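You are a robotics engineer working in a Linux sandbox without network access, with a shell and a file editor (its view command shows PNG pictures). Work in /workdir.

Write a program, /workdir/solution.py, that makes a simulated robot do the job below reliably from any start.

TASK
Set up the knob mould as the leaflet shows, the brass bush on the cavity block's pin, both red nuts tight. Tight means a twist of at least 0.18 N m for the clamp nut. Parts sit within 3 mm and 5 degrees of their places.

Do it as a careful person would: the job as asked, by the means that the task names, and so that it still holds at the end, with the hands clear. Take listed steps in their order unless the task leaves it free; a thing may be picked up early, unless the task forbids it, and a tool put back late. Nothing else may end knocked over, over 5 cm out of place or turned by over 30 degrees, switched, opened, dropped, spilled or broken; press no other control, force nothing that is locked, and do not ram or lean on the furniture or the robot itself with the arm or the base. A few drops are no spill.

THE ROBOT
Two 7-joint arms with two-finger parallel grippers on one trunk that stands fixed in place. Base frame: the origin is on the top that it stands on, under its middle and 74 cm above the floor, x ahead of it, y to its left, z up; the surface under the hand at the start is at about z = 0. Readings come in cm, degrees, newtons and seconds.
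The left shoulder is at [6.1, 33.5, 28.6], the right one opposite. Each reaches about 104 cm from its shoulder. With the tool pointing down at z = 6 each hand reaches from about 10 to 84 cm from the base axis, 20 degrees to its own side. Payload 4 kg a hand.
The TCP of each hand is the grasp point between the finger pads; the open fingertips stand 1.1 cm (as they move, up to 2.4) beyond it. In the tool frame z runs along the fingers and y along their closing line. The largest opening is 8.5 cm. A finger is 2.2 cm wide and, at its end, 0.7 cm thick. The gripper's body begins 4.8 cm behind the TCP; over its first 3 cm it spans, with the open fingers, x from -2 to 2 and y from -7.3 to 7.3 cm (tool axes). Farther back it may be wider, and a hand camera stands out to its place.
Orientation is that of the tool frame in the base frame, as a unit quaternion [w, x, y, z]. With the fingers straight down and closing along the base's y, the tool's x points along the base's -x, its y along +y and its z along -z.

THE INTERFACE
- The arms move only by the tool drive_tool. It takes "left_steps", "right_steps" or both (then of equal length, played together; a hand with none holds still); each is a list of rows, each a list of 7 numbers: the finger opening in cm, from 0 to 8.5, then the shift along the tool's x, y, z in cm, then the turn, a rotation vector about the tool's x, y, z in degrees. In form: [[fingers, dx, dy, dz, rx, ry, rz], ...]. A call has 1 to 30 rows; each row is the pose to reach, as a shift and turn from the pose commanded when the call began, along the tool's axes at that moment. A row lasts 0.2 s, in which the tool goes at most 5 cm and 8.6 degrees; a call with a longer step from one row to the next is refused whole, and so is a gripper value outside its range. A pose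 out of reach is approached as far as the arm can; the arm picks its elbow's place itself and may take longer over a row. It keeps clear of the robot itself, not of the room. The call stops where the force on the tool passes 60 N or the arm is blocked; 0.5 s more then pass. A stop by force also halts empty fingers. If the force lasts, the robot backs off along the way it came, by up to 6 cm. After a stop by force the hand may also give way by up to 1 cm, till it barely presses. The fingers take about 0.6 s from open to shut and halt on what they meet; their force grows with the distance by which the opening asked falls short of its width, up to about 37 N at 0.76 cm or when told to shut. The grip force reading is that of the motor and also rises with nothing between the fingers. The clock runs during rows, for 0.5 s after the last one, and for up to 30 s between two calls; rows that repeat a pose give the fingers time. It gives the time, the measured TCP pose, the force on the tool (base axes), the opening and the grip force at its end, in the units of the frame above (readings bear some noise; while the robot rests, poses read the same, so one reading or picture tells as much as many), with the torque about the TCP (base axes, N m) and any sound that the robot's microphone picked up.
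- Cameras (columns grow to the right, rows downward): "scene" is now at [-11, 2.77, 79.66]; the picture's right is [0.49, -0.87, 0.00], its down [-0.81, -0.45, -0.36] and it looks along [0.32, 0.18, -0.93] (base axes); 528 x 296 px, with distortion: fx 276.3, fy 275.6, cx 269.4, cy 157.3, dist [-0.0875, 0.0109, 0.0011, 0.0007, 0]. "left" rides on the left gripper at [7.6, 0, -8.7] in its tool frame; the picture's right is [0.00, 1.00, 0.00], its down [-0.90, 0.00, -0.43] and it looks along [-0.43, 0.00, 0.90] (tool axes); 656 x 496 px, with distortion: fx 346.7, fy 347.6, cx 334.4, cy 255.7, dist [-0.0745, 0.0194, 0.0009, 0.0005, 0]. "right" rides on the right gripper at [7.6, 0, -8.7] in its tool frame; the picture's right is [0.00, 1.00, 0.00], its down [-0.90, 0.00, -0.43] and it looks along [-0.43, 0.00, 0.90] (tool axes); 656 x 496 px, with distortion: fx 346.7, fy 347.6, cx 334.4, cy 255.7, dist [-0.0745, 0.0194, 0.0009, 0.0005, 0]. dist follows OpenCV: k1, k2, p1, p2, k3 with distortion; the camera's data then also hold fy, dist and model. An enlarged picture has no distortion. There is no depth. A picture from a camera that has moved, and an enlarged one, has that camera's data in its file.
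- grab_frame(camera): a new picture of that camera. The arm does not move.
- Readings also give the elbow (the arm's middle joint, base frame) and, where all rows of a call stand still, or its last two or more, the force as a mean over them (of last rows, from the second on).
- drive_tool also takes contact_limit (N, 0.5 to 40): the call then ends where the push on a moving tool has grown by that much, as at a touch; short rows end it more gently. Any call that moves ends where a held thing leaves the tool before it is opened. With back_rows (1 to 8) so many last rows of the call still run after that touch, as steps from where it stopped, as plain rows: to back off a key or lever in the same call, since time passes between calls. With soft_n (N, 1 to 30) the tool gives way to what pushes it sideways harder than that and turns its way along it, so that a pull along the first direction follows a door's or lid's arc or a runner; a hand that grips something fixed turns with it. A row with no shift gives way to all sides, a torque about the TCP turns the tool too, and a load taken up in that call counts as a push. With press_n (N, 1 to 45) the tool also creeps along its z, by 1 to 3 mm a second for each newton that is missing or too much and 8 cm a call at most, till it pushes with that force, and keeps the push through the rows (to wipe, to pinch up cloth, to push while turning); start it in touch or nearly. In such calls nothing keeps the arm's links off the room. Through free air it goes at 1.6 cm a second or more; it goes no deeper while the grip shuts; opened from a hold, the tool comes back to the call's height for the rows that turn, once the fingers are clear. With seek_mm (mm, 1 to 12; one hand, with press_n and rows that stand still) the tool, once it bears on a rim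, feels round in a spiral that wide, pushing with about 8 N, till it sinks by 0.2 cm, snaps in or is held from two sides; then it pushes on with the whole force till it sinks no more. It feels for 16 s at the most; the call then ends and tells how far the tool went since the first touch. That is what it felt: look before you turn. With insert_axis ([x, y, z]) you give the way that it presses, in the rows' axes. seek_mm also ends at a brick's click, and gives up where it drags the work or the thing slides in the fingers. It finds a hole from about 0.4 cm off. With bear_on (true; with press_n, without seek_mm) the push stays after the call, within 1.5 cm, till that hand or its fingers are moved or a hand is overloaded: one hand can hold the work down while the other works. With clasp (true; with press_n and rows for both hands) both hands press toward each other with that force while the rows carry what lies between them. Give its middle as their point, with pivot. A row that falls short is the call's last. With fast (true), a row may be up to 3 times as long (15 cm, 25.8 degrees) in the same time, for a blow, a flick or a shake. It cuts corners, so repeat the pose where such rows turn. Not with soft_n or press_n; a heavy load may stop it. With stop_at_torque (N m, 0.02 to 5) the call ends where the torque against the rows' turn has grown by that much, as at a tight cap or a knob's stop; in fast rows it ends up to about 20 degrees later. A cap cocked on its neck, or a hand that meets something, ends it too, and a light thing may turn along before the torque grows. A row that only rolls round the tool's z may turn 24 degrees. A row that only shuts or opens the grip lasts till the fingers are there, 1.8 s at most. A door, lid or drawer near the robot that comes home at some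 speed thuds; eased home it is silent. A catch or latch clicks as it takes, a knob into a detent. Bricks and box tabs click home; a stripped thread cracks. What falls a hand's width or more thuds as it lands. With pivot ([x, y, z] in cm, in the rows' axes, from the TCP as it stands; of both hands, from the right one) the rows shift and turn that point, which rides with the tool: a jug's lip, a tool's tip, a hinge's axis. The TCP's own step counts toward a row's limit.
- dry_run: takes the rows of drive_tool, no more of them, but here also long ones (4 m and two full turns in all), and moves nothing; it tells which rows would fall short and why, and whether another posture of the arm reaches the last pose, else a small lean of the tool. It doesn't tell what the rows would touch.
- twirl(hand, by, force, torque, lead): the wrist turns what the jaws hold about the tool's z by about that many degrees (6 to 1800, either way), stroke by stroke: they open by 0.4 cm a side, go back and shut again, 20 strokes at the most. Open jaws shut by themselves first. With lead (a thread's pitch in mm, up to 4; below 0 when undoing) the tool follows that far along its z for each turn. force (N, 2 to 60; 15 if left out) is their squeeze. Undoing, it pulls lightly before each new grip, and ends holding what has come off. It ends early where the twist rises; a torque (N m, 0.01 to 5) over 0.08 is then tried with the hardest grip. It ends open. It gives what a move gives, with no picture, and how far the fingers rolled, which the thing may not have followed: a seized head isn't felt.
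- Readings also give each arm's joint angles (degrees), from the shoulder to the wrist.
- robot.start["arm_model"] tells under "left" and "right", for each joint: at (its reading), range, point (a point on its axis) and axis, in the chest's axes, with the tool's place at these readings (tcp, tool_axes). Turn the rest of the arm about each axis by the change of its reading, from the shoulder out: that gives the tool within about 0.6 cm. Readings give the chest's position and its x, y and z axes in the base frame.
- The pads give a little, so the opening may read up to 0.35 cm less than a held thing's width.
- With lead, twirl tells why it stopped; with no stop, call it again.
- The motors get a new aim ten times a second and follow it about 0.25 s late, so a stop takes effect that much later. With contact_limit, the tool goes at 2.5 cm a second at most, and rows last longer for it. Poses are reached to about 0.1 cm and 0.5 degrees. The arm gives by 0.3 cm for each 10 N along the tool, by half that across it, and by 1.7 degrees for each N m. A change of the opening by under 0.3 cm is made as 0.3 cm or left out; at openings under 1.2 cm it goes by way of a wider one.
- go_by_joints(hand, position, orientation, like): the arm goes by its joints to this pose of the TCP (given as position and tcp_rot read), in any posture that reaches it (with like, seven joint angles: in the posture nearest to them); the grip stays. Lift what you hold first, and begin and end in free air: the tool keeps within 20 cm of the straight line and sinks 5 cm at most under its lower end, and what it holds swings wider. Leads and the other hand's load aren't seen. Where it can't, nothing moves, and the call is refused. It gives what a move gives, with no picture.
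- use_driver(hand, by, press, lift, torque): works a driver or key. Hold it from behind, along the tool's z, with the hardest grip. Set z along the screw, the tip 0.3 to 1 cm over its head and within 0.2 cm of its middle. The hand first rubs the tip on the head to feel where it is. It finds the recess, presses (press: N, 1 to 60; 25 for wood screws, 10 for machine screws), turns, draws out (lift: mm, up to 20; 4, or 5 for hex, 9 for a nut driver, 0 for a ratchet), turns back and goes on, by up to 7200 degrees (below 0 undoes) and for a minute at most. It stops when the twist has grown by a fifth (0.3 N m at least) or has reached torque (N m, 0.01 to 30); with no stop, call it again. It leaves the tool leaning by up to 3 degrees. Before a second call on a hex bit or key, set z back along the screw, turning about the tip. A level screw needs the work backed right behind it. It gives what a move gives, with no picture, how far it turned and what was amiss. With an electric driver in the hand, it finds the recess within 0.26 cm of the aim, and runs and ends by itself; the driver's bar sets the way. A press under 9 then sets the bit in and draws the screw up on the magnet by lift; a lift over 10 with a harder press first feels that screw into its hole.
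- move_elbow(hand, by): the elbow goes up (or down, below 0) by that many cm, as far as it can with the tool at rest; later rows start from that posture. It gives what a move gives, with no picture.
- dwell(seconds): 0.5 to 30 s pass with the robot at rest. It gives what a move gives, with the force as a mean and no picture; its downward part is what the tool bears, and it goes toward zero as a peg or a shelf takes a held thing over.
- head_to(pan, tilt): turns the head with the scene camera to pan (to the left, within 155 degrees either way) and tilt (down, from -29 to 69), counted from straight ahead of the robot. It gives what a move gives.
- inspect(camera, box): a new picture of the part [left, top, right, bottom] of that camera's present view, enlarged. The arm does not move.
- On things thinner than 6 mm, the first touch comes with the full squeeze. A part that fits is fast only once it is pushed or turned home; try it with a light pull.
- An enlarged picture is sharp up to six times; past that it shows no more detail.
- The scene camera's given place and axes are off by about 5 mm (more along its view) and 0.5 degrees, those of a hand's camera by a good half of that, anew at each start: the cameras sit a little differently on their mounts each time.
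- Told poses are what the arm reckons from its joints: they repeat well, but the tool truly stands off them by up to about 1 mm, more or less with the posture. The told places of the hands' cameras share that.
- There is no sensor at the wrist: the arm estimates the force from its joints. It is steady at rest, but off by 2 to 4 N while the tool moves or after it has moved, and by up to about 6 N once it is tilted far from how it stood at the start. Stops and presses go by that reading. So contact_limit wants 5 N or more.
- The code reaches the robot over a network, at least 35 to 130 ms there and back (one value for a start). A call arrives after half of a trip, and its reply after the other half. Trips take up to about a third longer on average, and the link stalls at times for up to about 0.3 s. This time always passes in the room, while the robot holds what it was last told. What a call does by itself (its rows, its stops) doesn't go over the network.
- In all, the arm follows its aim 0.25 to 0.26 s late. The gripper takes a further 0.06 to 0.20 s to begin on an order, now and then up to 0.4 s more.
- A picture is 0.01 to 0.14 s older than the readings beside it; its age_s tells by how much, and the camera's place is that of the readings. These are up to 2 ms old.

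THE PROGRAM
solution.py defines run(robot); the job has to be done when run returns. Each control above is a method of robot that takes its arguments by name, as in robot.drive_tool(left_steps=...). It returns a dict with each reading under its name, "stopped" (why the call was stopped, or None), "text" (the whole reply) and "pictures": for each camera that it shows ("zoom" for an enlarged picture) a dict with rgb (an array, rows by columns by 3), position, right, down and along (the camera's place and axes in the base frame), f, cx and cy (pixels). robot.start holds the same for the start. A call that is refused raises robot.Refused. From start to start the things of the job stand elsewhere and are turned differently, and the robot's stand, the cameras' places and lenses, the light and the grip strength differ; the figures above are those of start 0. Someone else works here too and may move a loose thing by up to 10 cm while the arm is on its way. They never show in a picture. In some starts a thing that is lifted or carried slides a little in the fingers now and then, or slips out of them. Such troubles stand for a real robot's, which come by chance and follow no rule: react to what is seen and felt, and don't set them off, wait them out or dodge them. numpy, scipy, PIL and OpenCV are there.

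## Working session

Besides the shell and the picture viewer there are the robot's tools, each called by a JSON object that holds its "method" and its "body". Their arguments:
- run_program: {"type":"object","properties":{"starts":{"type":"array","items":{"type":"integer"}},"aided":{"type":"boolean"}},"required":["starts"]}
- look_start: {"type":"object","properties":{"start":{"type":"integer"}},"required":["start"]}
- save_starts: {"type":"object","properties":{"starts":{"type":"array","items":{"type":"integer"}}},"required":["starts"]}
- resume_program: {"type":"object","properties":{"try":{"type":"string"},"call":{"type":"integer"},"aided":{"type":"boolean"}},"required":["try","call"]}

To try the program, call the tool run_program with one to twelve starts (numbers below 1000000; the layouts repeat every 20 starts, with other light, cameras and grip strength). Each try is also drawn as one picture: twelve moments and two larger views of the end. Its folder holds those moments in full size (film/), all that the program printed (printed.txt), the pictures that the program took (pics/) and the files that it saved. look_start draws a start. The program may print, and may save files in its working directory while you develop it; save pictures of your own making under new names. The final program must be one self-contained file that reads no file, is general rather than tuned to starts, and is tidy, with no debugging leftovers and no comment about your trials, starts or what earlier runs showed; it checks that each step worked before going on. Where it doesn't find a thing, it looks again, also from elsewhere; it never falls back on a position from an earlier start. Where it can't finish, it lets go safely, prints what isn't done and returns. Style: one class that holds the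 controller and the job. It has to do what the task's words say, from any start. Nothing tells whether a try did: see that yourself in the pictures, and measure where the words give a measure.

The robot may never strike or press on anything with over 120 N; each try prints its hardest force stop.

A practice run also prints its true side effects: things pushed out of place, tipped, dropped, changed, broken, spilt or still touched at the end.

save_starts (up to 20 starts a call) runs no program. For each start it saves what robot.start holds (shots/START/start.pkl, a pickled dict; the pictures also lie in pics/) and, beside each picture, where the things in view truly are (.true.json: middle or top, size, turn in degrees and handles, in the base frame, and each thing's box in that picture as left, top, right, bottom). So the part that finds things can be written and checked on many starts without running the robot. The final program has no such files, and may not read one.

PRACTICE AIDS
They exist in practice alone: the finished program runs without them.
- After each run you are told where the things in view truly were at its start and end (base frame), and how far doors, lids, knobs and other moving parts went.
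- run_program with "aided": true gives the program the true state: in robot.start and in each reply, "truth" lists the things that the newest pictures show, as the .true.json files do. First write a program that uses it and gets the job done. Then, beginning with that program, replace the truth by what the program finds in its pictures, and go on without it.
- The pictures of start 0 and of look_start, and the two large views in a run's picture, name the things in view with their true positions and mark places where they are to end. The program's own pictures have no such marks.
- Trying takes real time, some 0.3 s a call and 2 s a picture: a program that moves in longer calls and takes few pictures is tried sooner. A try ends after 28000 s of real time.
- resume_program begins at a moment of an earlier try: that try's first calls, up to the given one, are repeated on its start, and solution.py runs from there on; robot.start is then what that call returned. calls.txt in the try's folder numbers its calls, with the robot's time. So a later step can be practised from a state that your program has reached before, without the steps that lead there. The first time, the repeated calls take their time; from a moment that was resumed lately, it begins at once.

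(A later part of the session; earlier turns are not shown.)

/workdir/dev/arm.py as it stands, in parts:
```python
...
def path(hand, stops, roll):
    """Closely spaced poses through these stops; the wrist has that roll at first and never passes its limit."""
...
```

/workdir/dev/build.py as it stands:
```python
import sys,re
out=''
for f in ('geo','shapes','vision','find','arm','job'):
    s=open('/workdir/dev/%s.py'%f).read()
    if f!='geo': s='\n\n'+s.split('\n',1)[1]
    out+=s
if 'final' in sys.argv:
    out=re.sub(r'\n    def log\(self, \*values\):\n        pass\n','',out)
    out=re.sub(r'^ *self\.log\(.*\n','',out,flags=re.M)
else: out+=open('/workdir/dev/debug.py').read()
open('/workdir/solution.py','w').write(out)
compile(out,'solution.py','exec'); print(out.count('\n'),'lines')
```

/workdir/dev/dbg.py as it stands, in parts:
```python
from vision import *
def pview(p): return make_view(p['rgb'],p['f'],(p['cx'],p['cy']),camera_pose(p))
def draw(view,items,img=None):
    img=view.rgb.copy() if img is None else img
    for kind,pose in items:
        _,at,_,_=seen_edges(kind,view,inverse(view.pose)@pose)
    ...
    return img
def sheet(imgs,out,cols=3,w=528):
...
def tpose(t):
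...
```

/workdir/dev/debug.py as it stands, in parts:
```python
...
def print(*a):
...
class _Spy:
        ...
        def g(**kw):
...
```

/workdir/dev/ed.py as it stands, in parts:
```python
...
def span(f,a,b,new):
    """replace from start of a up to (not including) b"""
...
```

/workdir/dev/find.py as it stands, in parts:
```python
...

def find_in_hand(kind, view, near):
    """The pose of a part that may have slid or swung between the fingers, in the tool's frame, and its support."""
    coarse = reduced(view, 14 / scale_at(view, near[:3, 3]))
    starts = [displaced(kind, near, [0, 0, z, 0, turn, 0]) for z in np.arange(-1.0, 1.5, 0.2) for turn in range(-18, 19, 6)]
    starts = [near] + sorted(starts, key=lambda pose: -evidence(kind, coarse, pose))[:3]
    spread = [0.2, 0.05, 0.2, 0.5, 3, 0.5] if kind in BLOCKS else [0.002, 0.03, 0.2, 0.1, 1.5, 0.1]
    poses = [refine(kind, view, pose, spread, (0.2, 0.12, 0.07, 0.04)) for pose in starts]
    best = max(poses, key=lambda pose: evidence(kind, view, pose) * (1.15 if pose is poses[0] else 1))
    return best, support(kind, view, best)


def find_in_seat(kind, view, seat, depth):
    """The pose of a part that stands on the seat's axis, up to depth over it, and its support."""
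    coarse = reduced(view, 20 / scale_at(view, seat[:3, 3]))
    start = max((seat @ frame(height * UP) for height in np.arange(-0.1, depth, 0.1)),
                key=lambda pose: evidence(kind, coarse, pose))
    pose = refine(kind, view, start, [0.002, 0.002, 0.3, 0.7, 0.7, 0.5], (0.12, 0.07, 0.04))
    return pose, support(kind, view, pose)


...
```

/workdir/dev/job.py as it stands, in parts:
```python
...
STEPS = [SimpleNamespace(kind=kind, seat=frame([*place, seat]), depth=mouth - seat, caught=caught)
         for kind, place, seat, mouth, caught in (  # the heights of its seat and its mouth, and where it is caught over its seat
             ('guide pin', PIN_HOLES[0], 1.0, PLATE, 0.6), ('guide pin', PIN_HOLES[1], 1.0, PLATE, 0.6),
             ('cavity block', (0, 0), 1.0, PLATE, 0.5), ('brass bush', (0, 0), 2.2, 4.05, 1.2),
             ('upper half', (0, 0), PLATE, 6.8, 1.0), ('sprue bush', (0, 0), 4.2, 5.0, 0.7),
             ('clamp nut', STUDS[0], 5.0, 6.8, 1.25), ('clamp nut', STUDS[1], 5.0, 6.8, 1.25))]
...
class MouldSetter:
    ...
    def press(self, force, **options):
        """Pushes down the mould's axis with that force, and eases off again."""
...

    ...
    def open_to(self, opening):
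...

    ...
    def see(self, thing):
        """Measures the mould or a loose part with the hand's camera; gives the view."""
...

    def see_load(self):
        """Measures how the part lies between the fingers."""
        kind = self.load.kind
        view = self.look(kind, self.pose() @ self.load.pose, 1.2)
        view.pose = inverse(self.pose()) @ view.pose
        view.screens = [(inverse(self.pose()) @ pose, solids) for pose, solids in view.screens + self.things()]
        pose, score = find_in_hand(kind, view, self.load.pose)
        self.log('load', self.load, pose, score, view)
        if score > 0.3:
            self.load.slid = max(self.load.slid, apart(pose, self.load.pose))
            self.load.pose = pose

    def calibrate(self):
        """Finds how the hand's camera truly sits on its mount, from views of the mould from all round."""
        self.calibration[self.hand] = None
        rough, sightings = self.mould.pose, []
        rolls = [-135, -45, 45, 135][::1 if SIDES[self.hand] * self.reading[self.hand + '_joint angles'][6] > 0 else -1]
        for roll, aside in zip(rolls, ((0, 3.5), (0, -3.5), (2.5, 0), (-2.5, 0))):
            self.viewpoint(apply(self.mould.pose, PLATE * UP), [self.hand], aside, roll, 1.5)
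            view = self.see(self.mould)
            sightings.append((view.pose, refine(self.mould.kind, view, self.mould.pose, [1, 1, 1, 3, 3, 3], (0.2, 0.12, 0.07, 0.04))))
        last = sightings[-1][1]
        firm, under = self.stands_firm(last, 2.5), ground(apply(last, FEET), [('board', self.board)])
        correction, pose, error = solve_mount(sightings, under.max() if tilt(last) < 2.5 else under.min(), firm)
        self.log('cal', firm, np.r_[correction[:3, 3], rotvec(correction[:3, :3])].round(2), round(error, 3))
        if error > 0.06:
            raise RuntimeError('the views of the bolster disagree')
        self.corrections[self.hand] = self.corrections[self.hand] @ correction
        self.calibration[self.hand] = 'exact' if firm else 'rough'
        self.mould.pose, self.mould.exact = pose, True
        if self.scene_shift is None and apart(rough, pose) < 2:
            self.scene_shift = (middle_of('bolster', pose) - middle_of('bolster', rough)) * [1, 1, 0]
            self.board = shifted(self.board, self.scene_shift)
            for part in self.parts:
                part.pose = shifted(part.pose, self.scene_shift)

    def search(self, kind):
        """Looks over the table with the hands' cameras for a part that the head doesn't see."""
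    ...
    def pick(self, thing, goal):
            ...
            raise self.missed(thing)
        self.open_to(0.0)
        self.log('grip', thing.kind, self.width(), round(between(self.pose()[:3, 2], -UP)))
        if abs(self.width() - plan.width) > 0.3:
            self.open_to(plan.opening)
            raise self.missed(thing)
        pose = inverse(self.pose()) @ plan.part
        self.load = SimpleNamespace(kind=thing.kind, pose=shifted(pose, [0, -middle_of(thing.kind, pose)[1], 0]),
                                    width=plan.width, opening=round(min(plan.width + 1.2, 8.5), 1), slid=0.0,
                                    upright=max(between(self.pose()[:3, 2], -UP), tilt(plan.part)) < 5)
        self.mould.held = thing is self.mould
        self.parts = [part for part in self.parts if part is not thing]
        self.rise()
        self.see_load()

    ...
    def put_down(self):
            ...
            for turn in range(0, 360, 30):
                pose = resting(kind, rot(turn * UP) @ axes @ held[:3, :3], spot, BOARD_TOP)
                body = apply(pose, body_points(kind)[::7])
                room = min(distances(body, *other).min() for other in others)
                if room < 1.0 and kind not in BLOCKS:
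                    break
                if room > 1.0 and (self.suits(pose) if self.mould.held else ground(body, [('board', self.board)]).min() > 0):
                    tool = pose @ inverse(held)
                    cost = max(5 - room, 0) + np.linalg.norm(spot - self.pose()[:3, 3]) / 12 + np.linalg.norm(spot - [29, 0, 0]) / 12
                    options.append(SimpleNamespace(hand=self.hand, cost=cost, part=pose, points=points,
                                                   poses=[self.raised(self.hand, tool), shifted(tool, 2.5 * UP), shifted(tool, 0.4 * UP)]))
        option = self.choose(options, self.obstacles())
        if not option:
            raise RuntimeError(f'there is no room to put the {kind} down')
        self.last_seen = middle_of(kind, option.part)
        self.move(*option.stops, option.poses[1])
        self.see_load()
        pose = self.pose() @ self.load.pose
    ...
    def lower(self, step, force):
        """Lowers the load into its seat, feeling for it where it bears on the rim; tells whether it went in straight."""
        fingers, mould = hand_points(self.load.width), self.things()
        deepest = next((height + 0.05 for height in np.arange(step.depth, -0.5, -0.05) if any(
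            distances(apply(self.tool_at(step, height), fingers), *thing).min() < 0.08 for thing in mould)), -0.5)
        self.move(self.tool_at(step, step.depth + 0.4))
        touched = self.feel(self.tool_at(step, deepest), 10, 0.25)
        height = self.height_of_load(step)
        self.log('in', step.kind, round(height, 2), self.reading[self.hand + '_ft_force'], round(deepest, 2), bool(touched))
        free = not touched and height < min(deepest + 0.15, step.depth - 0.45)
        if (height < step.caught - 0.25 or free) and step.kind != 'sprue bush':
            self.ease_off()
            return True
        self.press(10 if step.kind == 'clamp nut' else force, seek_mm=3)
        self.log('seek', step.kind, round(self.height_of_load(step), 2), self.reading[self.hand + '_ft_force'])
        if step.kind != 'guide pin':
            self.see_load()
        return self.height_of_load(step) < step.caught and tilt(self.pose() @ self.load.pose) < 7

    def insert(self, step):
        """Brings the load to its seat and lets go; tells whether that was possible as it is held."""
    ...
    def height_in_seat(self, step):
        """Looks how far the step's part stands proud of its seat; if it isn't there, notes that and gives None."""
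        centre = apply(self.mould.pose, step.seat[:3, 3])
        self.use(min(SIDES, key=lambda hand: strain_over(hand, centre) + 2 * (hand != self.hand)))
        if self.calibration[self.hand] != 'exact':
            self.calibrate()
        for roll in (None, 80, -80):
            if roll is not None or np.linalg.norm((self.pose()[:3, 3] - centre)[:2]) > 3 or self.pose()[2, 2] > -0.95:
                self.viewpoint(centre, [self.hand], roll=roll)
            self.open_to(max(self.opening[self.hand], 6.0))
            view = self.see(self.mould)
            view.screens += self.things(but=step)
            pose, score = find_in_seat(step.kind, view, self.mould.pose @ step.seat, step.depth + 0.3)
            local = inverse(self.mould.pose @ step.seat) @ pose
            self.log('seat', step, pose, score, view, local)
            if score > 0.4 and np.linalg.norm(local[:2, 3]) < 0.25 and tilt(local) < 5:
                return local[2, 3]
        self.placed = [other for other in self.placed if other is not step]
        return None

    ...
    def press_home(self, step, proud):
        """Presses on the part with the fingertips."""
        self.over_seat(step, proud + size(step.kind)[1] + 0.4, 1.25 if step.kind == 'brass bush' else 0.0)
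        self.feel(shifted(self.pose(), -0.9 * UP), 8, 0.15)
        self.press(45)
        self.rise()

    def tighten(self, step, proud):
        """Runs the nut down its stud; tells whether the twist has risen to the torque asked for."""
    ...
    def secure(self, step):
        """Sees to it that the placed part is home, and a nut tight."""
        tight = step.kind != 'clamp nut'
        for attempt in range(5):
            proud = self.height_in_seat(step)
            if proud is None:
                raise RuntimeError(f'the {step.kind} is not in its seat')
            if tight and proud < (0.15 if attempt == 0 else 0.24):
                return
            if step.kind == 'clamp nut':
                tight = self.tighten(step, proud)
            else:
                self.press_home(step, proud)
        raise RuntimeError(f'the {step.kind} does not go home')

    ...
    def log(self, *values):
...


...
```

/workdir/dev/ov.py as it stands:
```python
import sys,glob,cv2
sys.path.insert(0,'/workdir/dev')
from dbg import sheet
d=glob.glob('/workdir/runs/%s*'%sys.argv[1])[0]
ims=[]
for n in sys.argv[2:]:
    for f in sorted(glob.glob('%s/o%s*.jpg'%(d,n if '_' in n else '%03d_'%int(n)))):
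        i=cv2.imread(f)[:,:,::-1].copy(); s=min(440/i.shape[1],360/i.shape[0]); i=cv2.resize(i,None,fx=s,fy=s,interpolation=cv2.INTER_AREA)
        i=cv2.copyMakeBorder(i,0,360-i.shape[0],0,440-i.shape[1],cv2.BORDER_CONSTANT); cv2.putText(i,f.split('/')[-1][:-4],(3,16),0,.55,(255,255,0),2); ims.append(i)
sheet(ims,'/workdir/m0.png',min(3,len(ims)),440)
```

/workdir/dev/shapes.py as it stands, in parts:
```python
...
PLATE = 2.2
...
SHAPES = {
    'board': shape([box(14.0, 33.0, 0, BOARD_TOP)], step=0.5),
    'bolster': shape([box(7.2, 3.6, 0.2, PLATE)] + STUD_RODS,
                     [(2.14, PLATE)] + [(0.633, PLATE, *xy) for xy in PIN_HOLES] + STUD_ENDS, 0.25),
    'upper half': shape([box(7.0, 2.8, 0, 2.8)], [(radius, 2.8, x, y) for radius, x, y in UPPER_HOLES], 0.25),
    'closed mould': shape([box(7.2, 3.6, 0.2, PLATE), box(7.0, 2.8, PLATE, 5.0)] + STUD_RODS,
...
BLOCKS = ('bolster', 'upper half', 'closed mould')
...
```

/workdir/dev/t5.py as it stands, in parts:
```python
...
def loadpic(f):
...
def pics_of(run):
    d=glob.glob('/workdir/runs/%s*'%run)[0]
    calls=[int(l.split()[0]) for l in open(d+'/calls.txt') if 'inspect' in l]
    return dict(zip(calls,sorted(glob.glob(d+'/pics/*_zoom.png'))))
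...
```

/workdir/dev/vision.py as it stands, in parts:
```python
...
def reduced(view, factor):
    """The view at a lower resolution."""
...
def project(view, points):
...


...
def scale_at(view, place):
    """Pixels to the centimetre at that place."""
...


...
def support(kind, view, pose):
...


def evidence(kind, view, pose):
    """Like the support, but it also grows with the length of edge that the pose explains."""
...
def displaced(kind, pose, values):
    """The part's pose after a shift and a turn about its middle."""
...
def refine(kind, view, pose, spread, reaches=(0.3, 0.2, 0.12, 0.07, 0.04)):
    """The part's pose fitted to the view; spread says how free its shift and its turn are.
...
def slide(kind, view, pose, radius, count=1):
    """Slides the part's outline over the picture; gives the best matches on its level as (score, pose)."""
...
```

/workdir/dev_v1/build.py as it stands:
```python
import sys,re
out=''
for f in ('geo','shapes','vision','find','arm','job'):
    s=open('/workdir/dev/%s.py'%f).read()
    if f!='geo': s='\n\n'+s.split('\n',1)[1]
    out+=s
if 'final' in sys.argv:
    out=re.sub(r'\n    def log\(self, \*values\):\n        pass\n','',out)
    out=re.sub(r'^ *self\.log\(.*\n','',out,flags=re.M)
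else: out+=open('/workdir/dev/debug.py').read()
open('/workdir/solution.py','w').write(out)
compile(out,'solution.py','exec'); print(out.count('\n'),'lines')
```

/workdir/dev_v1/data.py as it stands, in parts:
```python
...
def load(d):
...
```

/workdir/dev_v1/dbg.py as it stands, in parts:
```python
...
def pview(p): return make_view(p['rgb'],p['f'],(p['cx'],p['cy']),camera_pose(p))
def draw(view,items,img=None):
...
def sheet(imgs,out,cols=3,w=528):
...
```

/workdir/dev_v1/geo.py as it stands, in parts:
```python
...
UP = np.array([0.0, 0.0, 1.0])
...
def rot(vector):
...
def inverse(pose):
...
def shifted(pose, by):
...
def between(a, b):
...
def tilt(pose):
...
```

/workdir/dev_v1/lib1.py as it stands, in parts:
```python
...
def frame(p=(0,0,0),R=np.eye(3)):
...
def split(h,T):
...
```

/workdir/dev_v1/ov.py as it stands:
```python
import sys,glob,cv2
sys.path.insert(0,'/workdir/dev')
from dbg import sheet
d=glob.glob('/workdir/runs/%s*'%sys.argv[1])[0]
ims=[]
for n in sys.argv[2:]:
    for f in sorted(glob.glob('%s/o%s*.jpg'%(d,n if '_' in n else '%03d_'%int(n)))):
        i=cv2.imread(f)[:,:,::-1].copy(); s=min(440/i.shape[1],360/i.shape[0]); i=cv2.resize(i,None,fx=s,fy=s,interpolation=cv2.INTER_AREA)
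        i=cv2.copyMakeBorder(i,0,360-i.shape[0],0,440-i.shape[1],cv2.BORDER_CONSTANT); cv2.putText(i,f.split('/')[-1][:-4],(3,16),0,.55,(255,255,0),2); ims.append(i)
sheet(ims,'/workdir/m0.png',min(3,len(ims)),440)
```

View /workdir/m0.png

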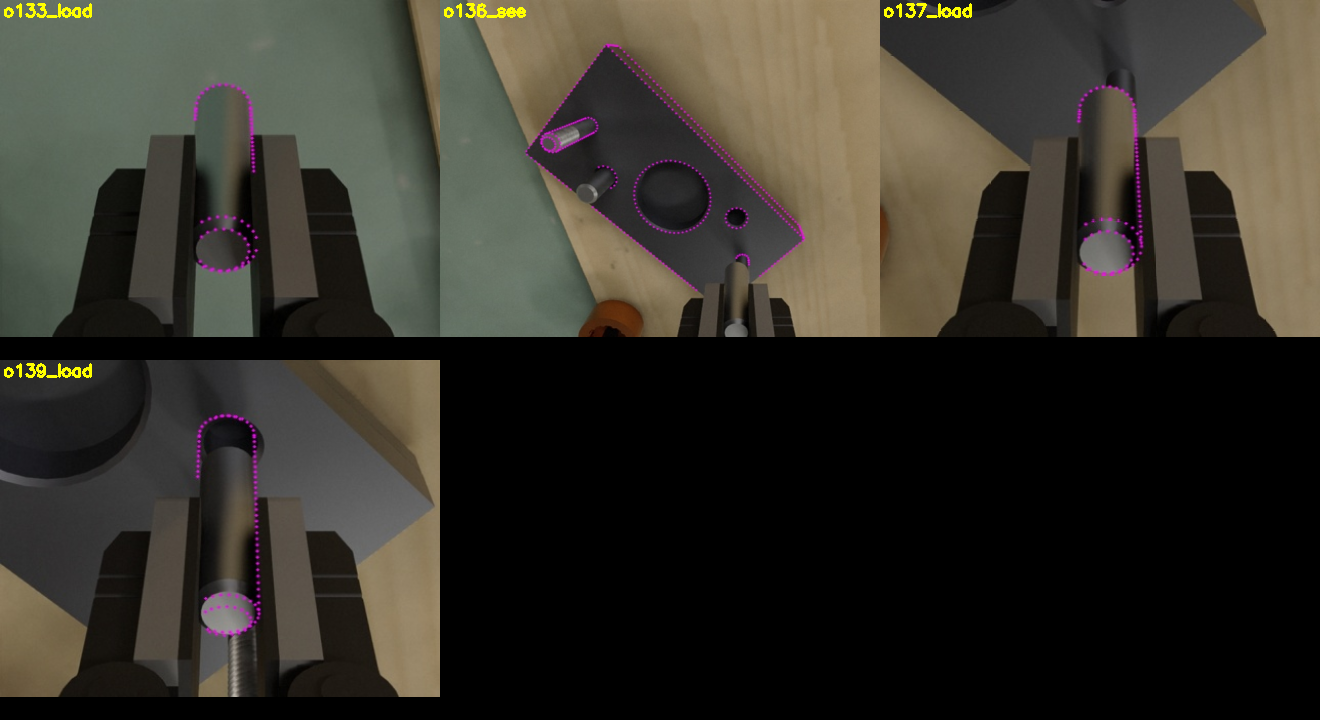

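```bash
cd /workdir; cat > /tmp/e4.py <<'EOF'
import sys; sys.path.insert(0,'dev'); from ed import *
J='job.py'; F='find.py'
sub(F,'''def find_in_hand(kind, view, near):
    """The pose of a part that may have slid or swung between the fingers, in the tool's frame, and its support."""
''','''def find_in_hand(kind, view, near, swung):
    """The pose of a part that may have slid, or even swung, between the fingers, and its support."""
''')
sub(F,'''    starts = [displaced(kind, near, [0, 0, z, 0, turn, 0]) for z in np.arange(-1.0, 1.5, 0.2) for turn in range(-18, 19, 6)]
''','''    turns = range(-18, 19, 6) if swung else [0]
    starts = [displaced(kind, near, [0, 0, z, 0, turn, 0]) for z in np.arange(-1.0, 1.5, 0.2) for turn in turns]
''')
span(F,"    start = max((seat @ frame(height * UP)","    return pose, support(kind, view, pose)",
'''    starts = sorted((seat @ frame(height * UP) for height in np.arange(0.1, depth, 0.1)),
                    key=lambda pose: -evidence(kind, coarse, pose))
    pose = max((refine(kind, view, start, [0.002, 0.002, 0.3, 0.7, 0.7, 0.5], (0.12, 0.07, 0.04))
                for start in [seat] + starts[:4]), key=lambda pose: support(kind, view, pose))
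''')
sub(J,'''    def see_load(self):
        """Measures how the part lies between the fingers."""''','''    def see_load(self, touched=False):
        """Measures how the part lies between the fingers. A heavy part, or one that has touched, may have swung."""''')
sub(J,"find_in_hand(kind, view, self.load.pose)","find_in_hand(kind, view, self.load.pose, touched or kind in BLOCKS)")
sub(J,'''        if step.kind != 'guide pin':
            self.see_load()''','''        if step.kind != 'guide pin':
            self.see_load(touched=True)''')
sub(J,'''                self.see(self.mould)
            self.see_load()
''','''                self.see(self.mould)
            self.see_load(touched=attempt > 0)
''')
sub(J,"('cavity block', (0, 0), 1.0, PLATE, 0.5)","('cavity block', (0, 0), 1.0, PLATE, 0.85)")
sub(J,"self.press(10 if step.kind == 'clamp nut' else force, seek_mm=3)","self.press(10 if step.kind in ('cavity block', 'clamp nut') else force, seek_mm=3)")
sub(J,'''        self.press(45)
''','''        self.press(45)
        self.open_to(2.6)
''')
sub(J,'''                    cost = max(5 - room, 0) + np.linalg.norm(spot - self.pose()[:3, 3]) / 12 + np.linalg.norm(spot - [29, 0, 0]) / 12
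''','''                    cost = max(5 - room, 0) + sum(np.linalg.norm(spot - at) for at in (self.pose()[:3, 3], [29, 0, 0])) / 12
                    if tilt(pose) > 5:  # a part that has to lie points sideways, and another way than before
                        cost += 4 * abs(pose[0, 2]) + 6 * (between(pose[:3, 2], self.load.axis) < 50)
''')
sub(J,'''opening=round(min(plan.width + 1.2, 8.5), 1), slid=0.0,
                                    upright''','''opening=round(min(plan.width + 1.2, 8.5), 1), slid=0.0,
                                    axis=plan.part[:3, 2],
                                    upright''')
EOF
python3 /tmp/e4.py; python3 dev/build.py; cd dev; cat > t8.py <<'EOF'
from t5 import *
for run,c,M in (('021_start15',170,frame([28.3,1.2,1.2],rot(93*UP))),('021_start24',164,frame([23.8,9.8,1.2],rot(-88*UP))),('020_start13',203,frame([35.9,-6,1.2],rot(58*UP)))):
    v=pview(loadpic(pics_of(run)[c])); v=reduced(v,60/scale_at(v,M[:3,3]))
    M=max((refine('bolster',v,shifted(M,[dx,dy,dz]),[1,1,1,3,3,3],(.45,.3,.2,.12,.07,.04)) for dz in (-.5,0,.5,1) for dx in (-.4,.4) for dy in (-.4,.4)),key=lambda p:evidence('bolster',v,p))
    v.screens=[(M@frame([0,0,1]),SHAPES['cavity block'].solids)]
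    seat=M@frame([0,0,2.2]); print(scale_at(v,M[:3,3]),[round(support('brass bush',v,seat@frame(h*UP)),2) for h in np.arange(-.1,.7,.05)])
    p,s=find_in_seat('brass bush',v,seat,2.15); print((inverse(seat)@p)[:3,3].round(2),s)
    at=project(v,seat[:3,3]+UP).astype(int); ims=globals().setdefault('ims',[]); crop=lambda i:i[at[1]-110:at[1]+110,at[0]-110:at[0]+110]
    ims+= [crop(v.rgb),crop(draw(v,[('brass bush',seat)]))]
sheet(ims,'/workdir/m0.png',2,330)
EOF
python3 t8.py
```

```text
1640 lines
24.431233339850362 [0.66, 0.71, 0.73, 0.73, 0.69, 0.62, 0.56, 0.56, 0.59, 0.6, 0.6, 0.61, 0.61, 0.58, 0.52, 0.5]
[-0.01  0.01  0.03] 0.8119375746026004
23.692131835859715 [0.94, 0.93, 0.89, 0.81, 0.71, 0.67, 0.67, 0.68, 0.72, 0.72, 0.7, 0.65, 0.6, 0.54, 0.48, 0.47]
[ 0.01 -0.01 -0.08] 0.9594292292199141
24.959083096256332 [0.88, 0.94, 0.96, 0.96, 0.94, 0.89, 0.82, 0.76, 0.75, 0.77, 0.77, 0.75, 0.71, 0.67, 0.6, 0.54]
[-0.   -0.    0.04] 0.9588615177158462
```

View /workdir/m0.png

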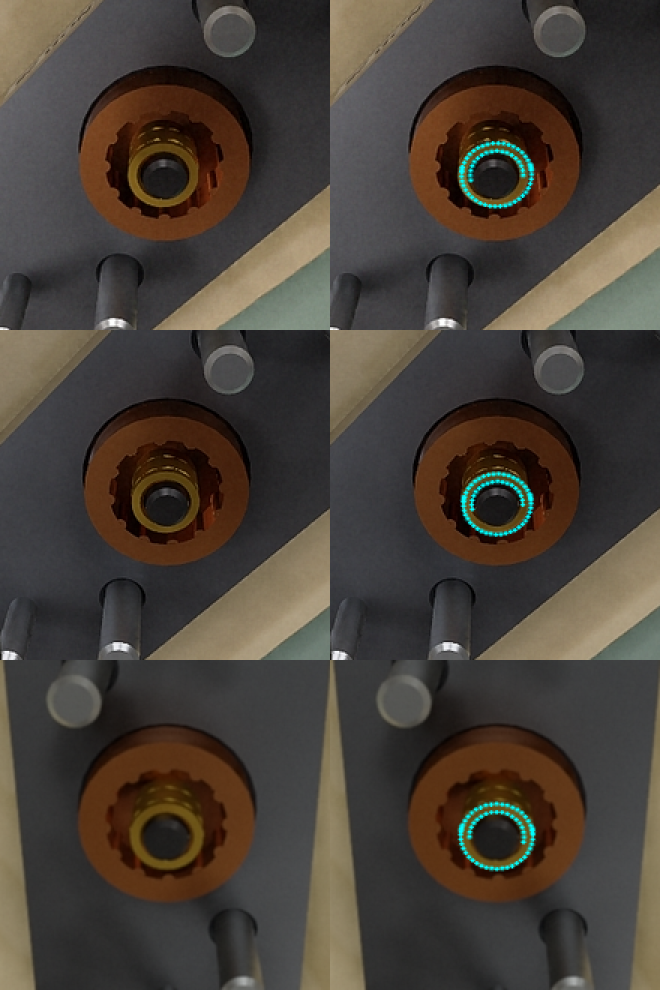

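```bash
cd /workdir/dev; cat > t9.py <<'EOF'
from t5 import *
from job import STEPS
import re,sys,collections
from multiprocessing import Pool
def one(d):
    out=[]; P=pics_of(d.split('/')[-1]); lines=open(d+'/log.txt').read().split('\n'); n=0; head=None
    for i,l in enumerate(lines):
        if l.startswith('The ') and 'in place' in l:
            n+=1
            if n>7: break
            m=re.search(r'#(\d+) .* see (bolster|closed mould) .* at \[(.*?)\]',lines[i-2]); 
            if not m: continue
            at=np.array(m[3].split(),float); kind='bolster' if n<5 else 'closed mould'
            v=pview(loadpic(P[int(m[1])])); c=reduced(v,8/scale_at(v,at))
            cand=[q for a in range(0,180,4) for dz in(-.6,0,.6) for q in slide(kind,c,frame([*at[:2],1.2+dz],rot(a*UP)),1.2)]
            cand.sort(key=lambda q:-q[0])
            M=max((refine(kind,v,refine(kind,c,q[1],[1,1,1,3,3,3],(.45,.3,.2)),[1,1,1,3,3,3],(.15,.1,.06,.04)) for q in cand[:4]),key=lambda p:evidence(kind,v,p))
            if support(kind,v,M)<.55: continue
            res=[]
            for MM in (M,M@frame(axes=rot(180*UP))):
                v.screens=[(MM,SHAPES['bolster'].solids)]+[(MM@s.seat,SHAPES[s.kind].solids) for s in STEPS[:n]]
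                s=STEPS[n]; p,sc=find_in_seat(s.kind,v,MM@s.seat,s.depth+.3); res.append(round(sc,2))
            out.append((STEPS[n].kind,min(res)))
    return out
D=sorted(glob.glob('/workdir/runs/02[01]_*'))
R=collections.defaultdict(list)
for o in Pool(6).map(one,D):
    for k,s in o: R[k].append(s)
for k in R: print(k,sorted(R[k]))
EOF
nproc; python3 t9.py; cd ..; grep -h " seat " runs/02[01]*/log.txt | python3 -c "
import sys,re,collections
R=collections.defaultdict(list)
for l in sys.stdin:
    m=re.search(r'seat (.*?) (-?\d\.\d\d) local',l)
    if float(m[2])>.25: R[m[1]].append(float(m[2]))
for k in R: print(k,sorted(R[k])[:8],len(R[k]))"
```

```text
2
guide pin [0.63, 0.65, 0.69, 0.69, 0.69, 0.69, 0.7, 0.7] 24
cavity block [0.75, 0.76, 0.76, 0.77, 0.77, 0.77, 0.78, 0.78] 12
brass bush [0.61, 0.7, 0.75, 0.92, 0.94, 0.94, 0.94, 0.96] 15
upper half [0.76, 0.78, 0.8, 0.85, 0.86, 0.87, 0.88, 0.88] 12
sprue bush [0.48, 0.52, 0.75, 0.82, 0.85, 0.87, 0.88, 0.88] 17
clamp nut [0.65, 0.66, 0.67, 0.67, 0.68, 0.68, 0.68, 0.69] 68multiprocessing.pool.RemoteTraceback: 
"""
Traceback (most recent call last):
  File "/workdir/dev/t9.py", line 14, in one
    v=pview(loadpic(P[int(m[1])])); c=reduced(v,8/scale_at(v,at))
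                    ~^^^^^^^^^^^
KeyError: 120
"""

The above exception was the direct cause of the following exception:

Traceback (most recent call last):
  File "/workdir/dev/t9.py", line 27, in <module>
    for o in Pool(6).map(one,D):
             ~~~~~~~~~~~^^^^^^^
KeyError: 120
```

```bash
cd /workdir/dev; sed -i "s#d=glob.glob('/workdir/runs/%s\*'%run)\[0\]#d='/workdir/runs/'+run#" t5.py; sed -i "s#d=glob.glob('/workdir/runs/%s\*'%sys.argv\[1\])\[0\]#d='/workdir/runs/'+sys.argv[1]#" ov.py; sed -i 's/Pool(6)/Pool(2)/' t9.py; python3 t9.py
```

```text
guide pin [-0.04, -0.0, 0.06, 0.06, 0.06, 0.08, 0.09, 0.1, 0.14, 0.17, 0.17]
cavity block [0.09, 0.09, 0.09, 0.09, 0.1, 0.12, 0.13, 0.14, 0.18, 0.19, 0.21]
brass bush [0.12, 0.14, 0.16, 0.18, 0.19, 0.21, 0.23, 0.28, 0.29, 0.29, 0.31]
upper half [0.05, 0.08, 0.09, 0.12, 0.16, 0.18, 0.23, 0.25, 0.26, 0.28, 0.29]
sprue bush [0.15, 0.16, 0.16, 0.18, 0.18, 0.18, 0.19, 0.19, 0.2, 0.21, 0.21]
clamp nut [-0.04, -0.03, -0.02, -0.01, 0.0, -0.0, -0.0, 0.0, 0.01, 0.01, 0.02, 0.02, 0.03, 0.04, 0.05, 0.05, 0.06, 0.06, 0.07, 0.07, 0.07, 0.1]
```

```bash
cd /workdir; python3 - <<'EOF'
import glob,re
n=0
for d in sorted(glob.glob('runs/0[12][0-9]_*')):
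    try: L=open(d+'/log.txt').read().split('\n')
    except: continue
    n+=1; g=None
    for l in L:
        m=re.search(r'#(\d+) t(\d+) \w grip (\D+) ',l)
        if m: g=m
        m=re.search(r'#(\d+) stopped: stopped in row (\d+).*left the tool',l)
        if m and g and int(m[1])-int(g[1])<14: print(d[5:],g[3],'calls after grip',int(m[1])-int(g[1]),'row',m[2])
print(n)
EOF
cat > /tmp/e5.py <<'EOF'
import sys; sys.path.insert(0,'dev'); from ed import *
J='job.py'
sub(J,"if score > 0.4 and np.linalg.norm(local","if score > 0.45 and np.linalg.norm(local")
span(J,'''        """Sees to it that the placed part is home, and a nut tight."""''',"        raise RuntimeError(f'the {step.kind} does not go home')",
'''        """Sees to it that the placed part is home: the sprue bush pressed in, a nut tight."""
        fast = step.kind not in ('sprue bush', 'clamp nut')
        for attempt in range(5):
            proud = self.height_in_seat(step)
            if proud is None:
                raise RuntimeError(f'the {step.kind} is not in its seat')
            if fast and proud < (0.15 if attempt == 0 else 0.24):
                return
            if step.kind == 'clamp nut':
                fast = self.tighten(step, proud)
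            else:
                self.press_home(step, proud)
                fast = True
''')
EOF
python3 /tmp/e5.py; python3 dev/build.py
```

```text
016_start8 clamp nut calls after grip 4 row 12
018_start0 brass bush calls after grip 7 row 1
018_start19 bolster calls after grip 1 row 2
018_start19 upper half calls after grip 1 row 3
018_start2 sprue bush calls after grip 1 row 3
019_start0 guide pin calls after grip 4 row 7
019_start0 upper half calls after grip 1 row 3
019_start14 guide pin calls after grip 1 row 3
019_start4 guide pin calls after grip 4 row 6
019_start4 upper half calls after grip 1 row 3
021_start18 bolster calls after grip 1 row 3
021_start18 bolster calls after grip 1 row 3
021_start30 clamp nut calls after grip 4 row 8
28
1641 lines
```

{"method": "run_program", "body": {"starts": [30,40,41,42,43,44,45,46], "aided": true}}

```text
start 30: the program ran to its end; ended at 863 s after 423 calls; force stops 0; side effects: none; picture: runs/022_start30/film.png
truly, at the start (base frame, cm): mould bolster middle [14.0, -3.5, 4.2], turned 164.0 degrees; cavity block middle [23.4, -18.1, 2.7], turned -19.0 degrees; upper mould half middle [32.2, 5.0, 2.6], turned 16.0 degrees; sprue bush middle [22.9, -34.9, 2.2], turned -152.0 degrees; clamp nut middle [28.7, -10.5, 1.9], turned 14.0 degrees; clamp nut middle [36.3, -15.5, 1.9], turned 38.0 degrees; leaflet middle [58.2, 2.9, 13.3], turned -90.0 degrees; microfibre cloth middle [30.8, -51.3, 2.0], its own corners [[29.6, -49.8, 0.1], [25.3, -58.2, 0.1], [38.0, -52.7, 0.1], [37.3, -41.0, 0.1]], 22% lying open; mould kit board middle [30.3, -5.8, 1.2], turned -87.0 degrees
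truly, at the end (base frame, cm): mould bolster middle [32.9, 18.6, 4.6], turned -166.0 degrees; guide pin middle [30.0, 16.2, 4.2], turned 21.0 degrees; guide pin middle [35.8, 21.1, 4.2], turned 116.0 degrees; cavity block middle [32.9, 18.6, 3.7], turned 1.0 degrees; upper mould half middle [32.9, 18.6, 4.8], turned 14.0 degrees; sprue bush middle [32.9, 18.6, 6.4], turned 162.0 degrees; clamp nut middle [27.5, 17.3, 6.9], turned 38.0 degrees; clamp nut middle [38.4, 19.9, 6.9], turned 35.0 degrees; microfibre cloth middle [30.8, -51.3, 2.0], its own corners [[29.6, -49.8, 0.1], [25.3, -58.2, 0.1], [38.0, -52.7, 0.1], [37.3, -41.0, 0.1]], 22% lying open
Setback: the cavity block has slipped from the fingers.
The mould is set up.
calls 423 pics 101 cpu 51

start 40: the program ran to its end; ended at 823 s after 390 calls; force stops 0; side effects: none; picture: runs/022_start40/film.png
truly, at the start (base frame, cm): mould bolster middle [25.0, 16.0, 4.6], turned -178.0 degrees; cavity block middle [15.2, -8.7, 2.1], turned -135.0 degrees; upper mould half middle [34.0, 27.9, 2.6], turned -18.0 degrees; sprue bush middle [30.8, -18.0, 2.2], turned -85.0 degrees; clamp nut middle [40.6, -0.2, 1.9], turned 144.0 degrees; clamp nut middle [36.8, 17.3, 1.9], turned -71.0 degrees; leaflet middle [57.7, 4.8, 13.3], turned -88.0 degrees; printed vase middle [78.0, 2.4, 45.3], turned -75.0 degrees; mould kit board middle [31.2, 8.2, 1.2], turned -91.0 degrees; printed pot middle [78.0, 11.8, 42.8], turned -46.0 degrees; microfibre cloth middle [30.8, -36.3, 2.0], its own corners [[29.7, -34.8, 0.1], [25.3, -43.2, 0.1], [38.0, -37.7, 0.1], [37.3, -26.0, 0.1]], 22% lying open
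truly, at the end (base frame, cm): mould bolster middle [25.0, 16.0, 4.6], turned -178.0 degrees; guide pin middle [21.7, 14.2, 4.2], turned 148.0 degrees; guide pin middle [28.3, 17.8, 4.2], turned 115.0 degrees; upper mould half middle [25.0, 16.0, 4.8], turned -178.0 degrees; sprue bush middle [25.0, 16.0, 6.4], turned -108.0 degrees; clamp nut middle [30.6, 16.3, 6.9], turned 92.0 degrees; clamp nut middle [19.4, 15.8, 6.9], turned -105.0 degrees; microfibre cloth middle [30.8, -36.3, 2.0], its own corners [[29.7, -34.8, 0.1], [25.3, -43.2, 0.1], [38.0, -37.7, 0.1], [37.3, -26.0, 0.1]], 22% lying open
The mould is set up.
calls 390 pics 87 cpu 48

start 41: the program ran to its end; ended at 811 s after 389 calls; force stops 0; side effects: none; picture: runs/022_start41/film.png
truly, at the start (base frame, cm): mould bolster middle [20.3, 2.6, 4.3], turned -109.0 degrees; guide pin middle [29.4, -0.7, 3.2], turned 59.0 degrees; guide pin middle [30.0, 29.3, 3.2], turned 73.0 degrees; cavity block middle [30.0, -14.0, 2.7], turned -109.0 degrees; upper mould half middle [42.3, 23.5, 2.6], turned -34.0 degrees; sprue bush middle [24.5, -24.7, 2.2], turned 75.0 degrees; clamp nut middle [47.0, -8.8, 1.9], turned -169.0 degrees; clamp nut middle [41.8, 4.9, 1.9], turned 93.0 degrees; leaflet middle [62.7, 1.7, 13.3], turned -90.0 degrees; mould kit board middle [35.9, 1.0, 1.2], turned -90.0 degrees; microfibre cloth middle [35.8, -46.3, 2.0], its own corners [[34.6, -44.8, 0.1], [30.3, -53.2, 0.1], [43.0, -47.7, 0.1], [42.3, -36.0, 0.1]], 22% lying open
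truly, at the end (base frame, cm): mould bolster middle [33.8, 11.1, 4.6], turned -109.0 degrees; guide pin middle [34.3, 7.4, 4.2], turned 61.0 degrees; guide pin middle [33.3, 14.9, 4.2], turned 74.0 degrees; cavity block middle [33.8, 11.1, 3.7], turned -81.0 degrees; upper mould half middle [33.8, 11.2, 4.8], turned -109.0 degrees; sprue bush middle [33.8, 11.2, 6.4], turned 71.0 degrees; clamp nut middle [35.6, 16.4, 6.9], turned 117.0 degrees; clamp nut middle [32.0, 5.8, 6.9], turned 42.0 degrees; microfibre cloth middle [35.8, -46.3, 2.0], its own corners [[34.6, -44.8, 0.1], [30.3, -53.2, 0.1], [43.0, -47.7, 0.1], [42.3, -36.0, 0.1]], 22% lying open
The mould is set up.
calls 389 pics 92 cpu 47

start 42: the program ran to its end; ended at 810 s after 402 calls; force stops 0; side effects: none; picture: runs/022_start42/film.png
truly, at the start (base frame, cm): mould bolster middle [24.5, -3.0, 4.6], turned 104.0 degrees; cavity block middle [24.8, -22.1, 2.7], turned 111.0 degrees; brass bush middle [30.1, -20.7, 2.0], turned 80.0 degrees; upper mould half middle [42.3, 18.5, 2.6], turned -3.0 degrees; sprue bush middle [34.8, -32.1, 2.2], turned -23.0 degrees; clamp nut middle [34.1, 5.6, 1.9], turned -72.0 degrees; clamp nut middle [48.4, 0.4, 1.9], turned 6.0 degrees; leaflet middle [62.2, -2.4, 13.3], turned -90.0 degrees; microfibre cloth middle [35.8, -51.3, 2.0], its own corners [[34.6, -49.8, 0.1], [30.3, -58.2, 0.1], [43.0, -52.7, 0.1], [42.3, -41.0, 0.1]], 22% lying open; mould kit board middle [35.9, -4.0, 1.2], turned -90.0 degrees; printed pot middle [83.0, -3.2, 42.8], turned -46.0 degrees; printed vase middle [83.0, -12.6, 45.3], turned -75.0 degrees
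truly, at the end (base frame, cm): mould bolster middle [29.9, -4.0, 4.6], turned 163.0 degrees; guide pin middle [33.7, -3.4, 4.2], turned -124.0 degrees; guide pin middle [26.2, -4.6, 4.2], turned -54.0 degrees; brass bush middle [29.9, -4.0, 4.2], turned 136.0 degrees; upper mould half middle [30.0, -4.0, 4.8], turned -17.0 degrees; sprue bush middle [30.0, -3.9, 6.4], turned -70.0 degrees; clamp nut middle [24.6, -2.4, 6.9], turned -129.0 degrees; clamp nut middle [35.3, -5.7, 6.9], turned -37.0 degrees; microfibre cloth middle [35.8, -51.3, 2.0], its own corners [[34.6, -49.8, 0.1], [30.3, -58.2, 0.1], [43.0, -52.7, 0.1], [42.3, -41.0, 0.1]], 22% lying open
Setback: the clamp nut is not where it was seen.
The mould is set up.
calls 402 pics 101 cpu 52

start 43: the program ran to its end; ended at 913 s after 484 calls; force stops 0; side effects: none; picture: runs/022_start43/film.png
truly, at the start (base frame, cm): mould bolster middle [20.2, 8.2, 4.6], turned 81.0 degrees; cavity block middle [14.3, -15.0, 2.7], turned 8.0 degrees; upper mould half middle [30.1, 26.2, 2.6], turned -121.0 degrees; sprue bush middle [23.0, -28.1, 2.2], turned -8.0 degrees; clamp nut middle [28.8, -11.0, 1.9], turned 54.0 degrees; clamp nut middle [34.5, 10.5, 1.9], turned 91.0 degrees; leaflet middle [53.3, -1.0, 13.3], turned -91.0 degrees; mould kit board middle [25.9, 1.0, 1.2], turned -90.0 degrees
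truly, at the end (base frame, cm): mould bolster middle [20.2, 8.2, 4.6], turned 81.0 degrees; guide pin middle [21.4, 4.6, 4.2], turned -40.0 degrees; guide pin middle [19.1, 11.8, 4.2], turned -53.0 degrees; upper mould half middle [20.2, 8.2, 4.8], turned -99.0 degrees; sprue bush middle [20.2, 8.2, 6.4], turned 31.0 degrees; clamp nut middle [21.1, 13.7, 6.9], turned 16.0 degrees; clamp nut middle [19.3, 2.7, 6.9], turned 74.0 degrees; microfibre cloth middle [25.8, -46.3, 2.0], its own corners [[24.6, -44.8, 0.1], [20.3, -53.2, 0.1], [33.0, -47.7, 0.1], [32.3, -36.0, 0.1]], 22% lying open
Setback: the cavity block has slipped from the fingers.
Setback: the upper half has slipped from the fingers.
Setback: the sprue bush has slipped from the fingers.
The mould is set up.
calls 484 pics 122 cpu 55

start 44: the program ran to its end; ended at 777 s after 373 calls; force stops 0; side effects: none; picture: runs/022_start44/film.png
truly, at the start (base frame, cm): mould bolster middle [23.8, 9.8, 4.6], turned -88.0 degrees; cavity block middle [15.2, 9.2, 2.3], turned 96.0 degrees; brass bush middle [21.2, -2.6, 2.0], turned -157.0 degrees; upper mould half middle [34.9, 35.1, 2.6], turned -175.0 degrees; sprue bush middle [26.4, -17.1, 2.2], turned 41.0 degrees; clamp nut middle [28.8, -1.6, 1.9], turned 20.0 degrees; clamp nut middle [40.8, 17.5, 1.9], turned 10.0 degrees; leaflet middle [57.2, 7.5, 13.3], turned -89.0 degrees; mould kit board middle [30.3, 10.0, 1.2], turned -88.0 degrees
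truly, at the end (base frame, cm): mould bolster middle [23.8, 9.8, 4.6], turned -89.0 degrees; guide pin middle [22.0, 13.2, 4.2], turned -106.0 degrees; upper mould half middle [23.8, 9.8, 4.8], turned 91.0 degrees; sprue bush middle [23.8, 9.8, 6.4], turned 42.0 degrees; clamp nut middle [23.7, 15.4, 6.9], turned -1.0 degrees; clamp nut middle [23.9, 4.2, 6.9], turned 60.0 degrees; microfibre cloth middle [30.8, -41.3, 2.0], its own corners [[29.7, -39.8, 0.1], [25.3, -48.2, 0.1], [38.0, -42.7, 0.1], [37.3, -31.0, 0.1]], 22% lying open
Setback: the upper half is not where it was seen.
The mould is set up.
calls 373 pics 93 cpu 45

start 45: the program ran to its end; ended at 779 s after 379 calls; force stops 0; side effects: none; picture: runs/022_start45/film.png
truly, at the start (base frame, cm): mould bolster middle [29.4, 11.0, 4.6], turned -90.0 degrees; guide pin middle [23.5, 14.1, 3.2], turned 28.0 degrees; cavity block middle [16.3, 6.5, 1.5], turned 83.0 degrees; upper mould half middle [43.6, 26.8, 2.6], turned -51.0 degrees; sprue bush middle [35.0, -13.4, 2.2], turned 68.0 degrees; clamp nut middle [32.5, -0.8, 1.9], turned -133.0 degrees; clamp nut middle [48.9, 11.4, 1.9], turned -88.0 degrees; leaflet middle [62.7, 12.8, 13.3], turned -92.0 degrees; microfibre cloth middle [35.8, -36.3, 2.0], its own corners [[34.7, -34.8, 0.1], [30.3, -43.2, 0.1], [43.1, -37.6, 0.1], [42.3, -25.9, 0.1]], 22% lying open; mould kit board middle [35.9, 11.0, 1.2], turned -90.0 degrees
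truly, at the end (base frame, cm): mould bolster middle [29.4, 11.0, 4.6], turned -90.0 degrees; guide pin middle [31.0, 7.5, 4.2], turned 86.0 degrees; guide pin middle [27.7, 14.4, 4.2], turned 29.0 degrees; upper mould half middle [29.3, 10.9, 4.8], turned -90.0 degrees; sprue bush middle [29.3, 10.9, 6.4], turned 67.0 degrees; clamp nut middle [29.4, 16.6, 6.9], turned -153.0 degrees; clamp nut middle [29.4, 5.4, 6.9], turned -103.0 degrees; microfibre cloth middle [35.8, -36.3, 2.0], its own corners [[34.7, -34.8, 0.1], [30.3, -43.2, 0.1], [43.1, -37.6, 0.1], [42.3, -25.9, 0.1]], 22% lying open
Setback: the cavity block is not where it was seen.
The mould is set up.
calls 379 pics 94 cpu 51

start 46: the program ran to its end; ended at 767 s after 336 calls; force stops 0; side effects: none; picture: runs/022_start46/film.png
truly, at the start (base frame, cm): mould bolster middle [29.4, 11.0, 4.6], turned -90.0 degrees; cavity block middle [17.2, 20.1, 1.5], turned 49.0 degrees; upper mould half middle [37.4, 38.1, 2.6], turned 180.0 degrees; sprue bush middle [35.2, -10.5, 2.2], turned 135.0 degrees; clamp nut middle [38.8, 24.3, 1.9], turned -156.0 degrees; clamp nut middle [39.4, 13.7, 1.9], turned 98.0 degrees; leaflet middle [63.3, 9.4, 13.3], turned -91.0 degrees; mould kit board middle [35.9, 11.0, 1.2], turned -90.0 degrees; microfibre cloth middle [35.8, -36.3, 2.0], its own corners [[34.7, -34.8, 0.1], [30.3, -43.2, 0.1], [43.0, -37.7, 0.1], [42.3, -26.0, 0.1]], 22% lying open; printed vase middle [83.0, 2.4, 45.3], turned -75.0 degrees
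truly, at the end (base frame, cm): mould bolster middle [29.3, 11.0, 4.6], turned -90.0 degrees; guide pin middle [27.6, 14.4, 4.2], turned -3.0 degrees; guide pin middle [31.0, 7.6, 4.2], turned -11.0 degrees; cavity block middle [29.3, 11.0, 3.7], turned 99.0 degrees; upper mould half middle [29.3, 11.0, 4.8], turned 90.0 degrees; sprue bush middle [29.3, 10.9, 6.4], turned 134.0 degrees; clamp nut middle [29.3, 5.4, 6.9], turned 157.0 degrees; clamp nut middle [29.3, 16.6, 6.9], turned 55.0 degrees; microfibre cloth middle [35.8, -36.3, 2.0], its own corners [[34.7, -34.8, 0.1], [30.3, -43.2, 0.1], [43.0, -37.7, 0.1], [42.3, -26.0, 0.1]], 22% lying open
The mould is set up.
calls 336 pics 80 cpu 40
```

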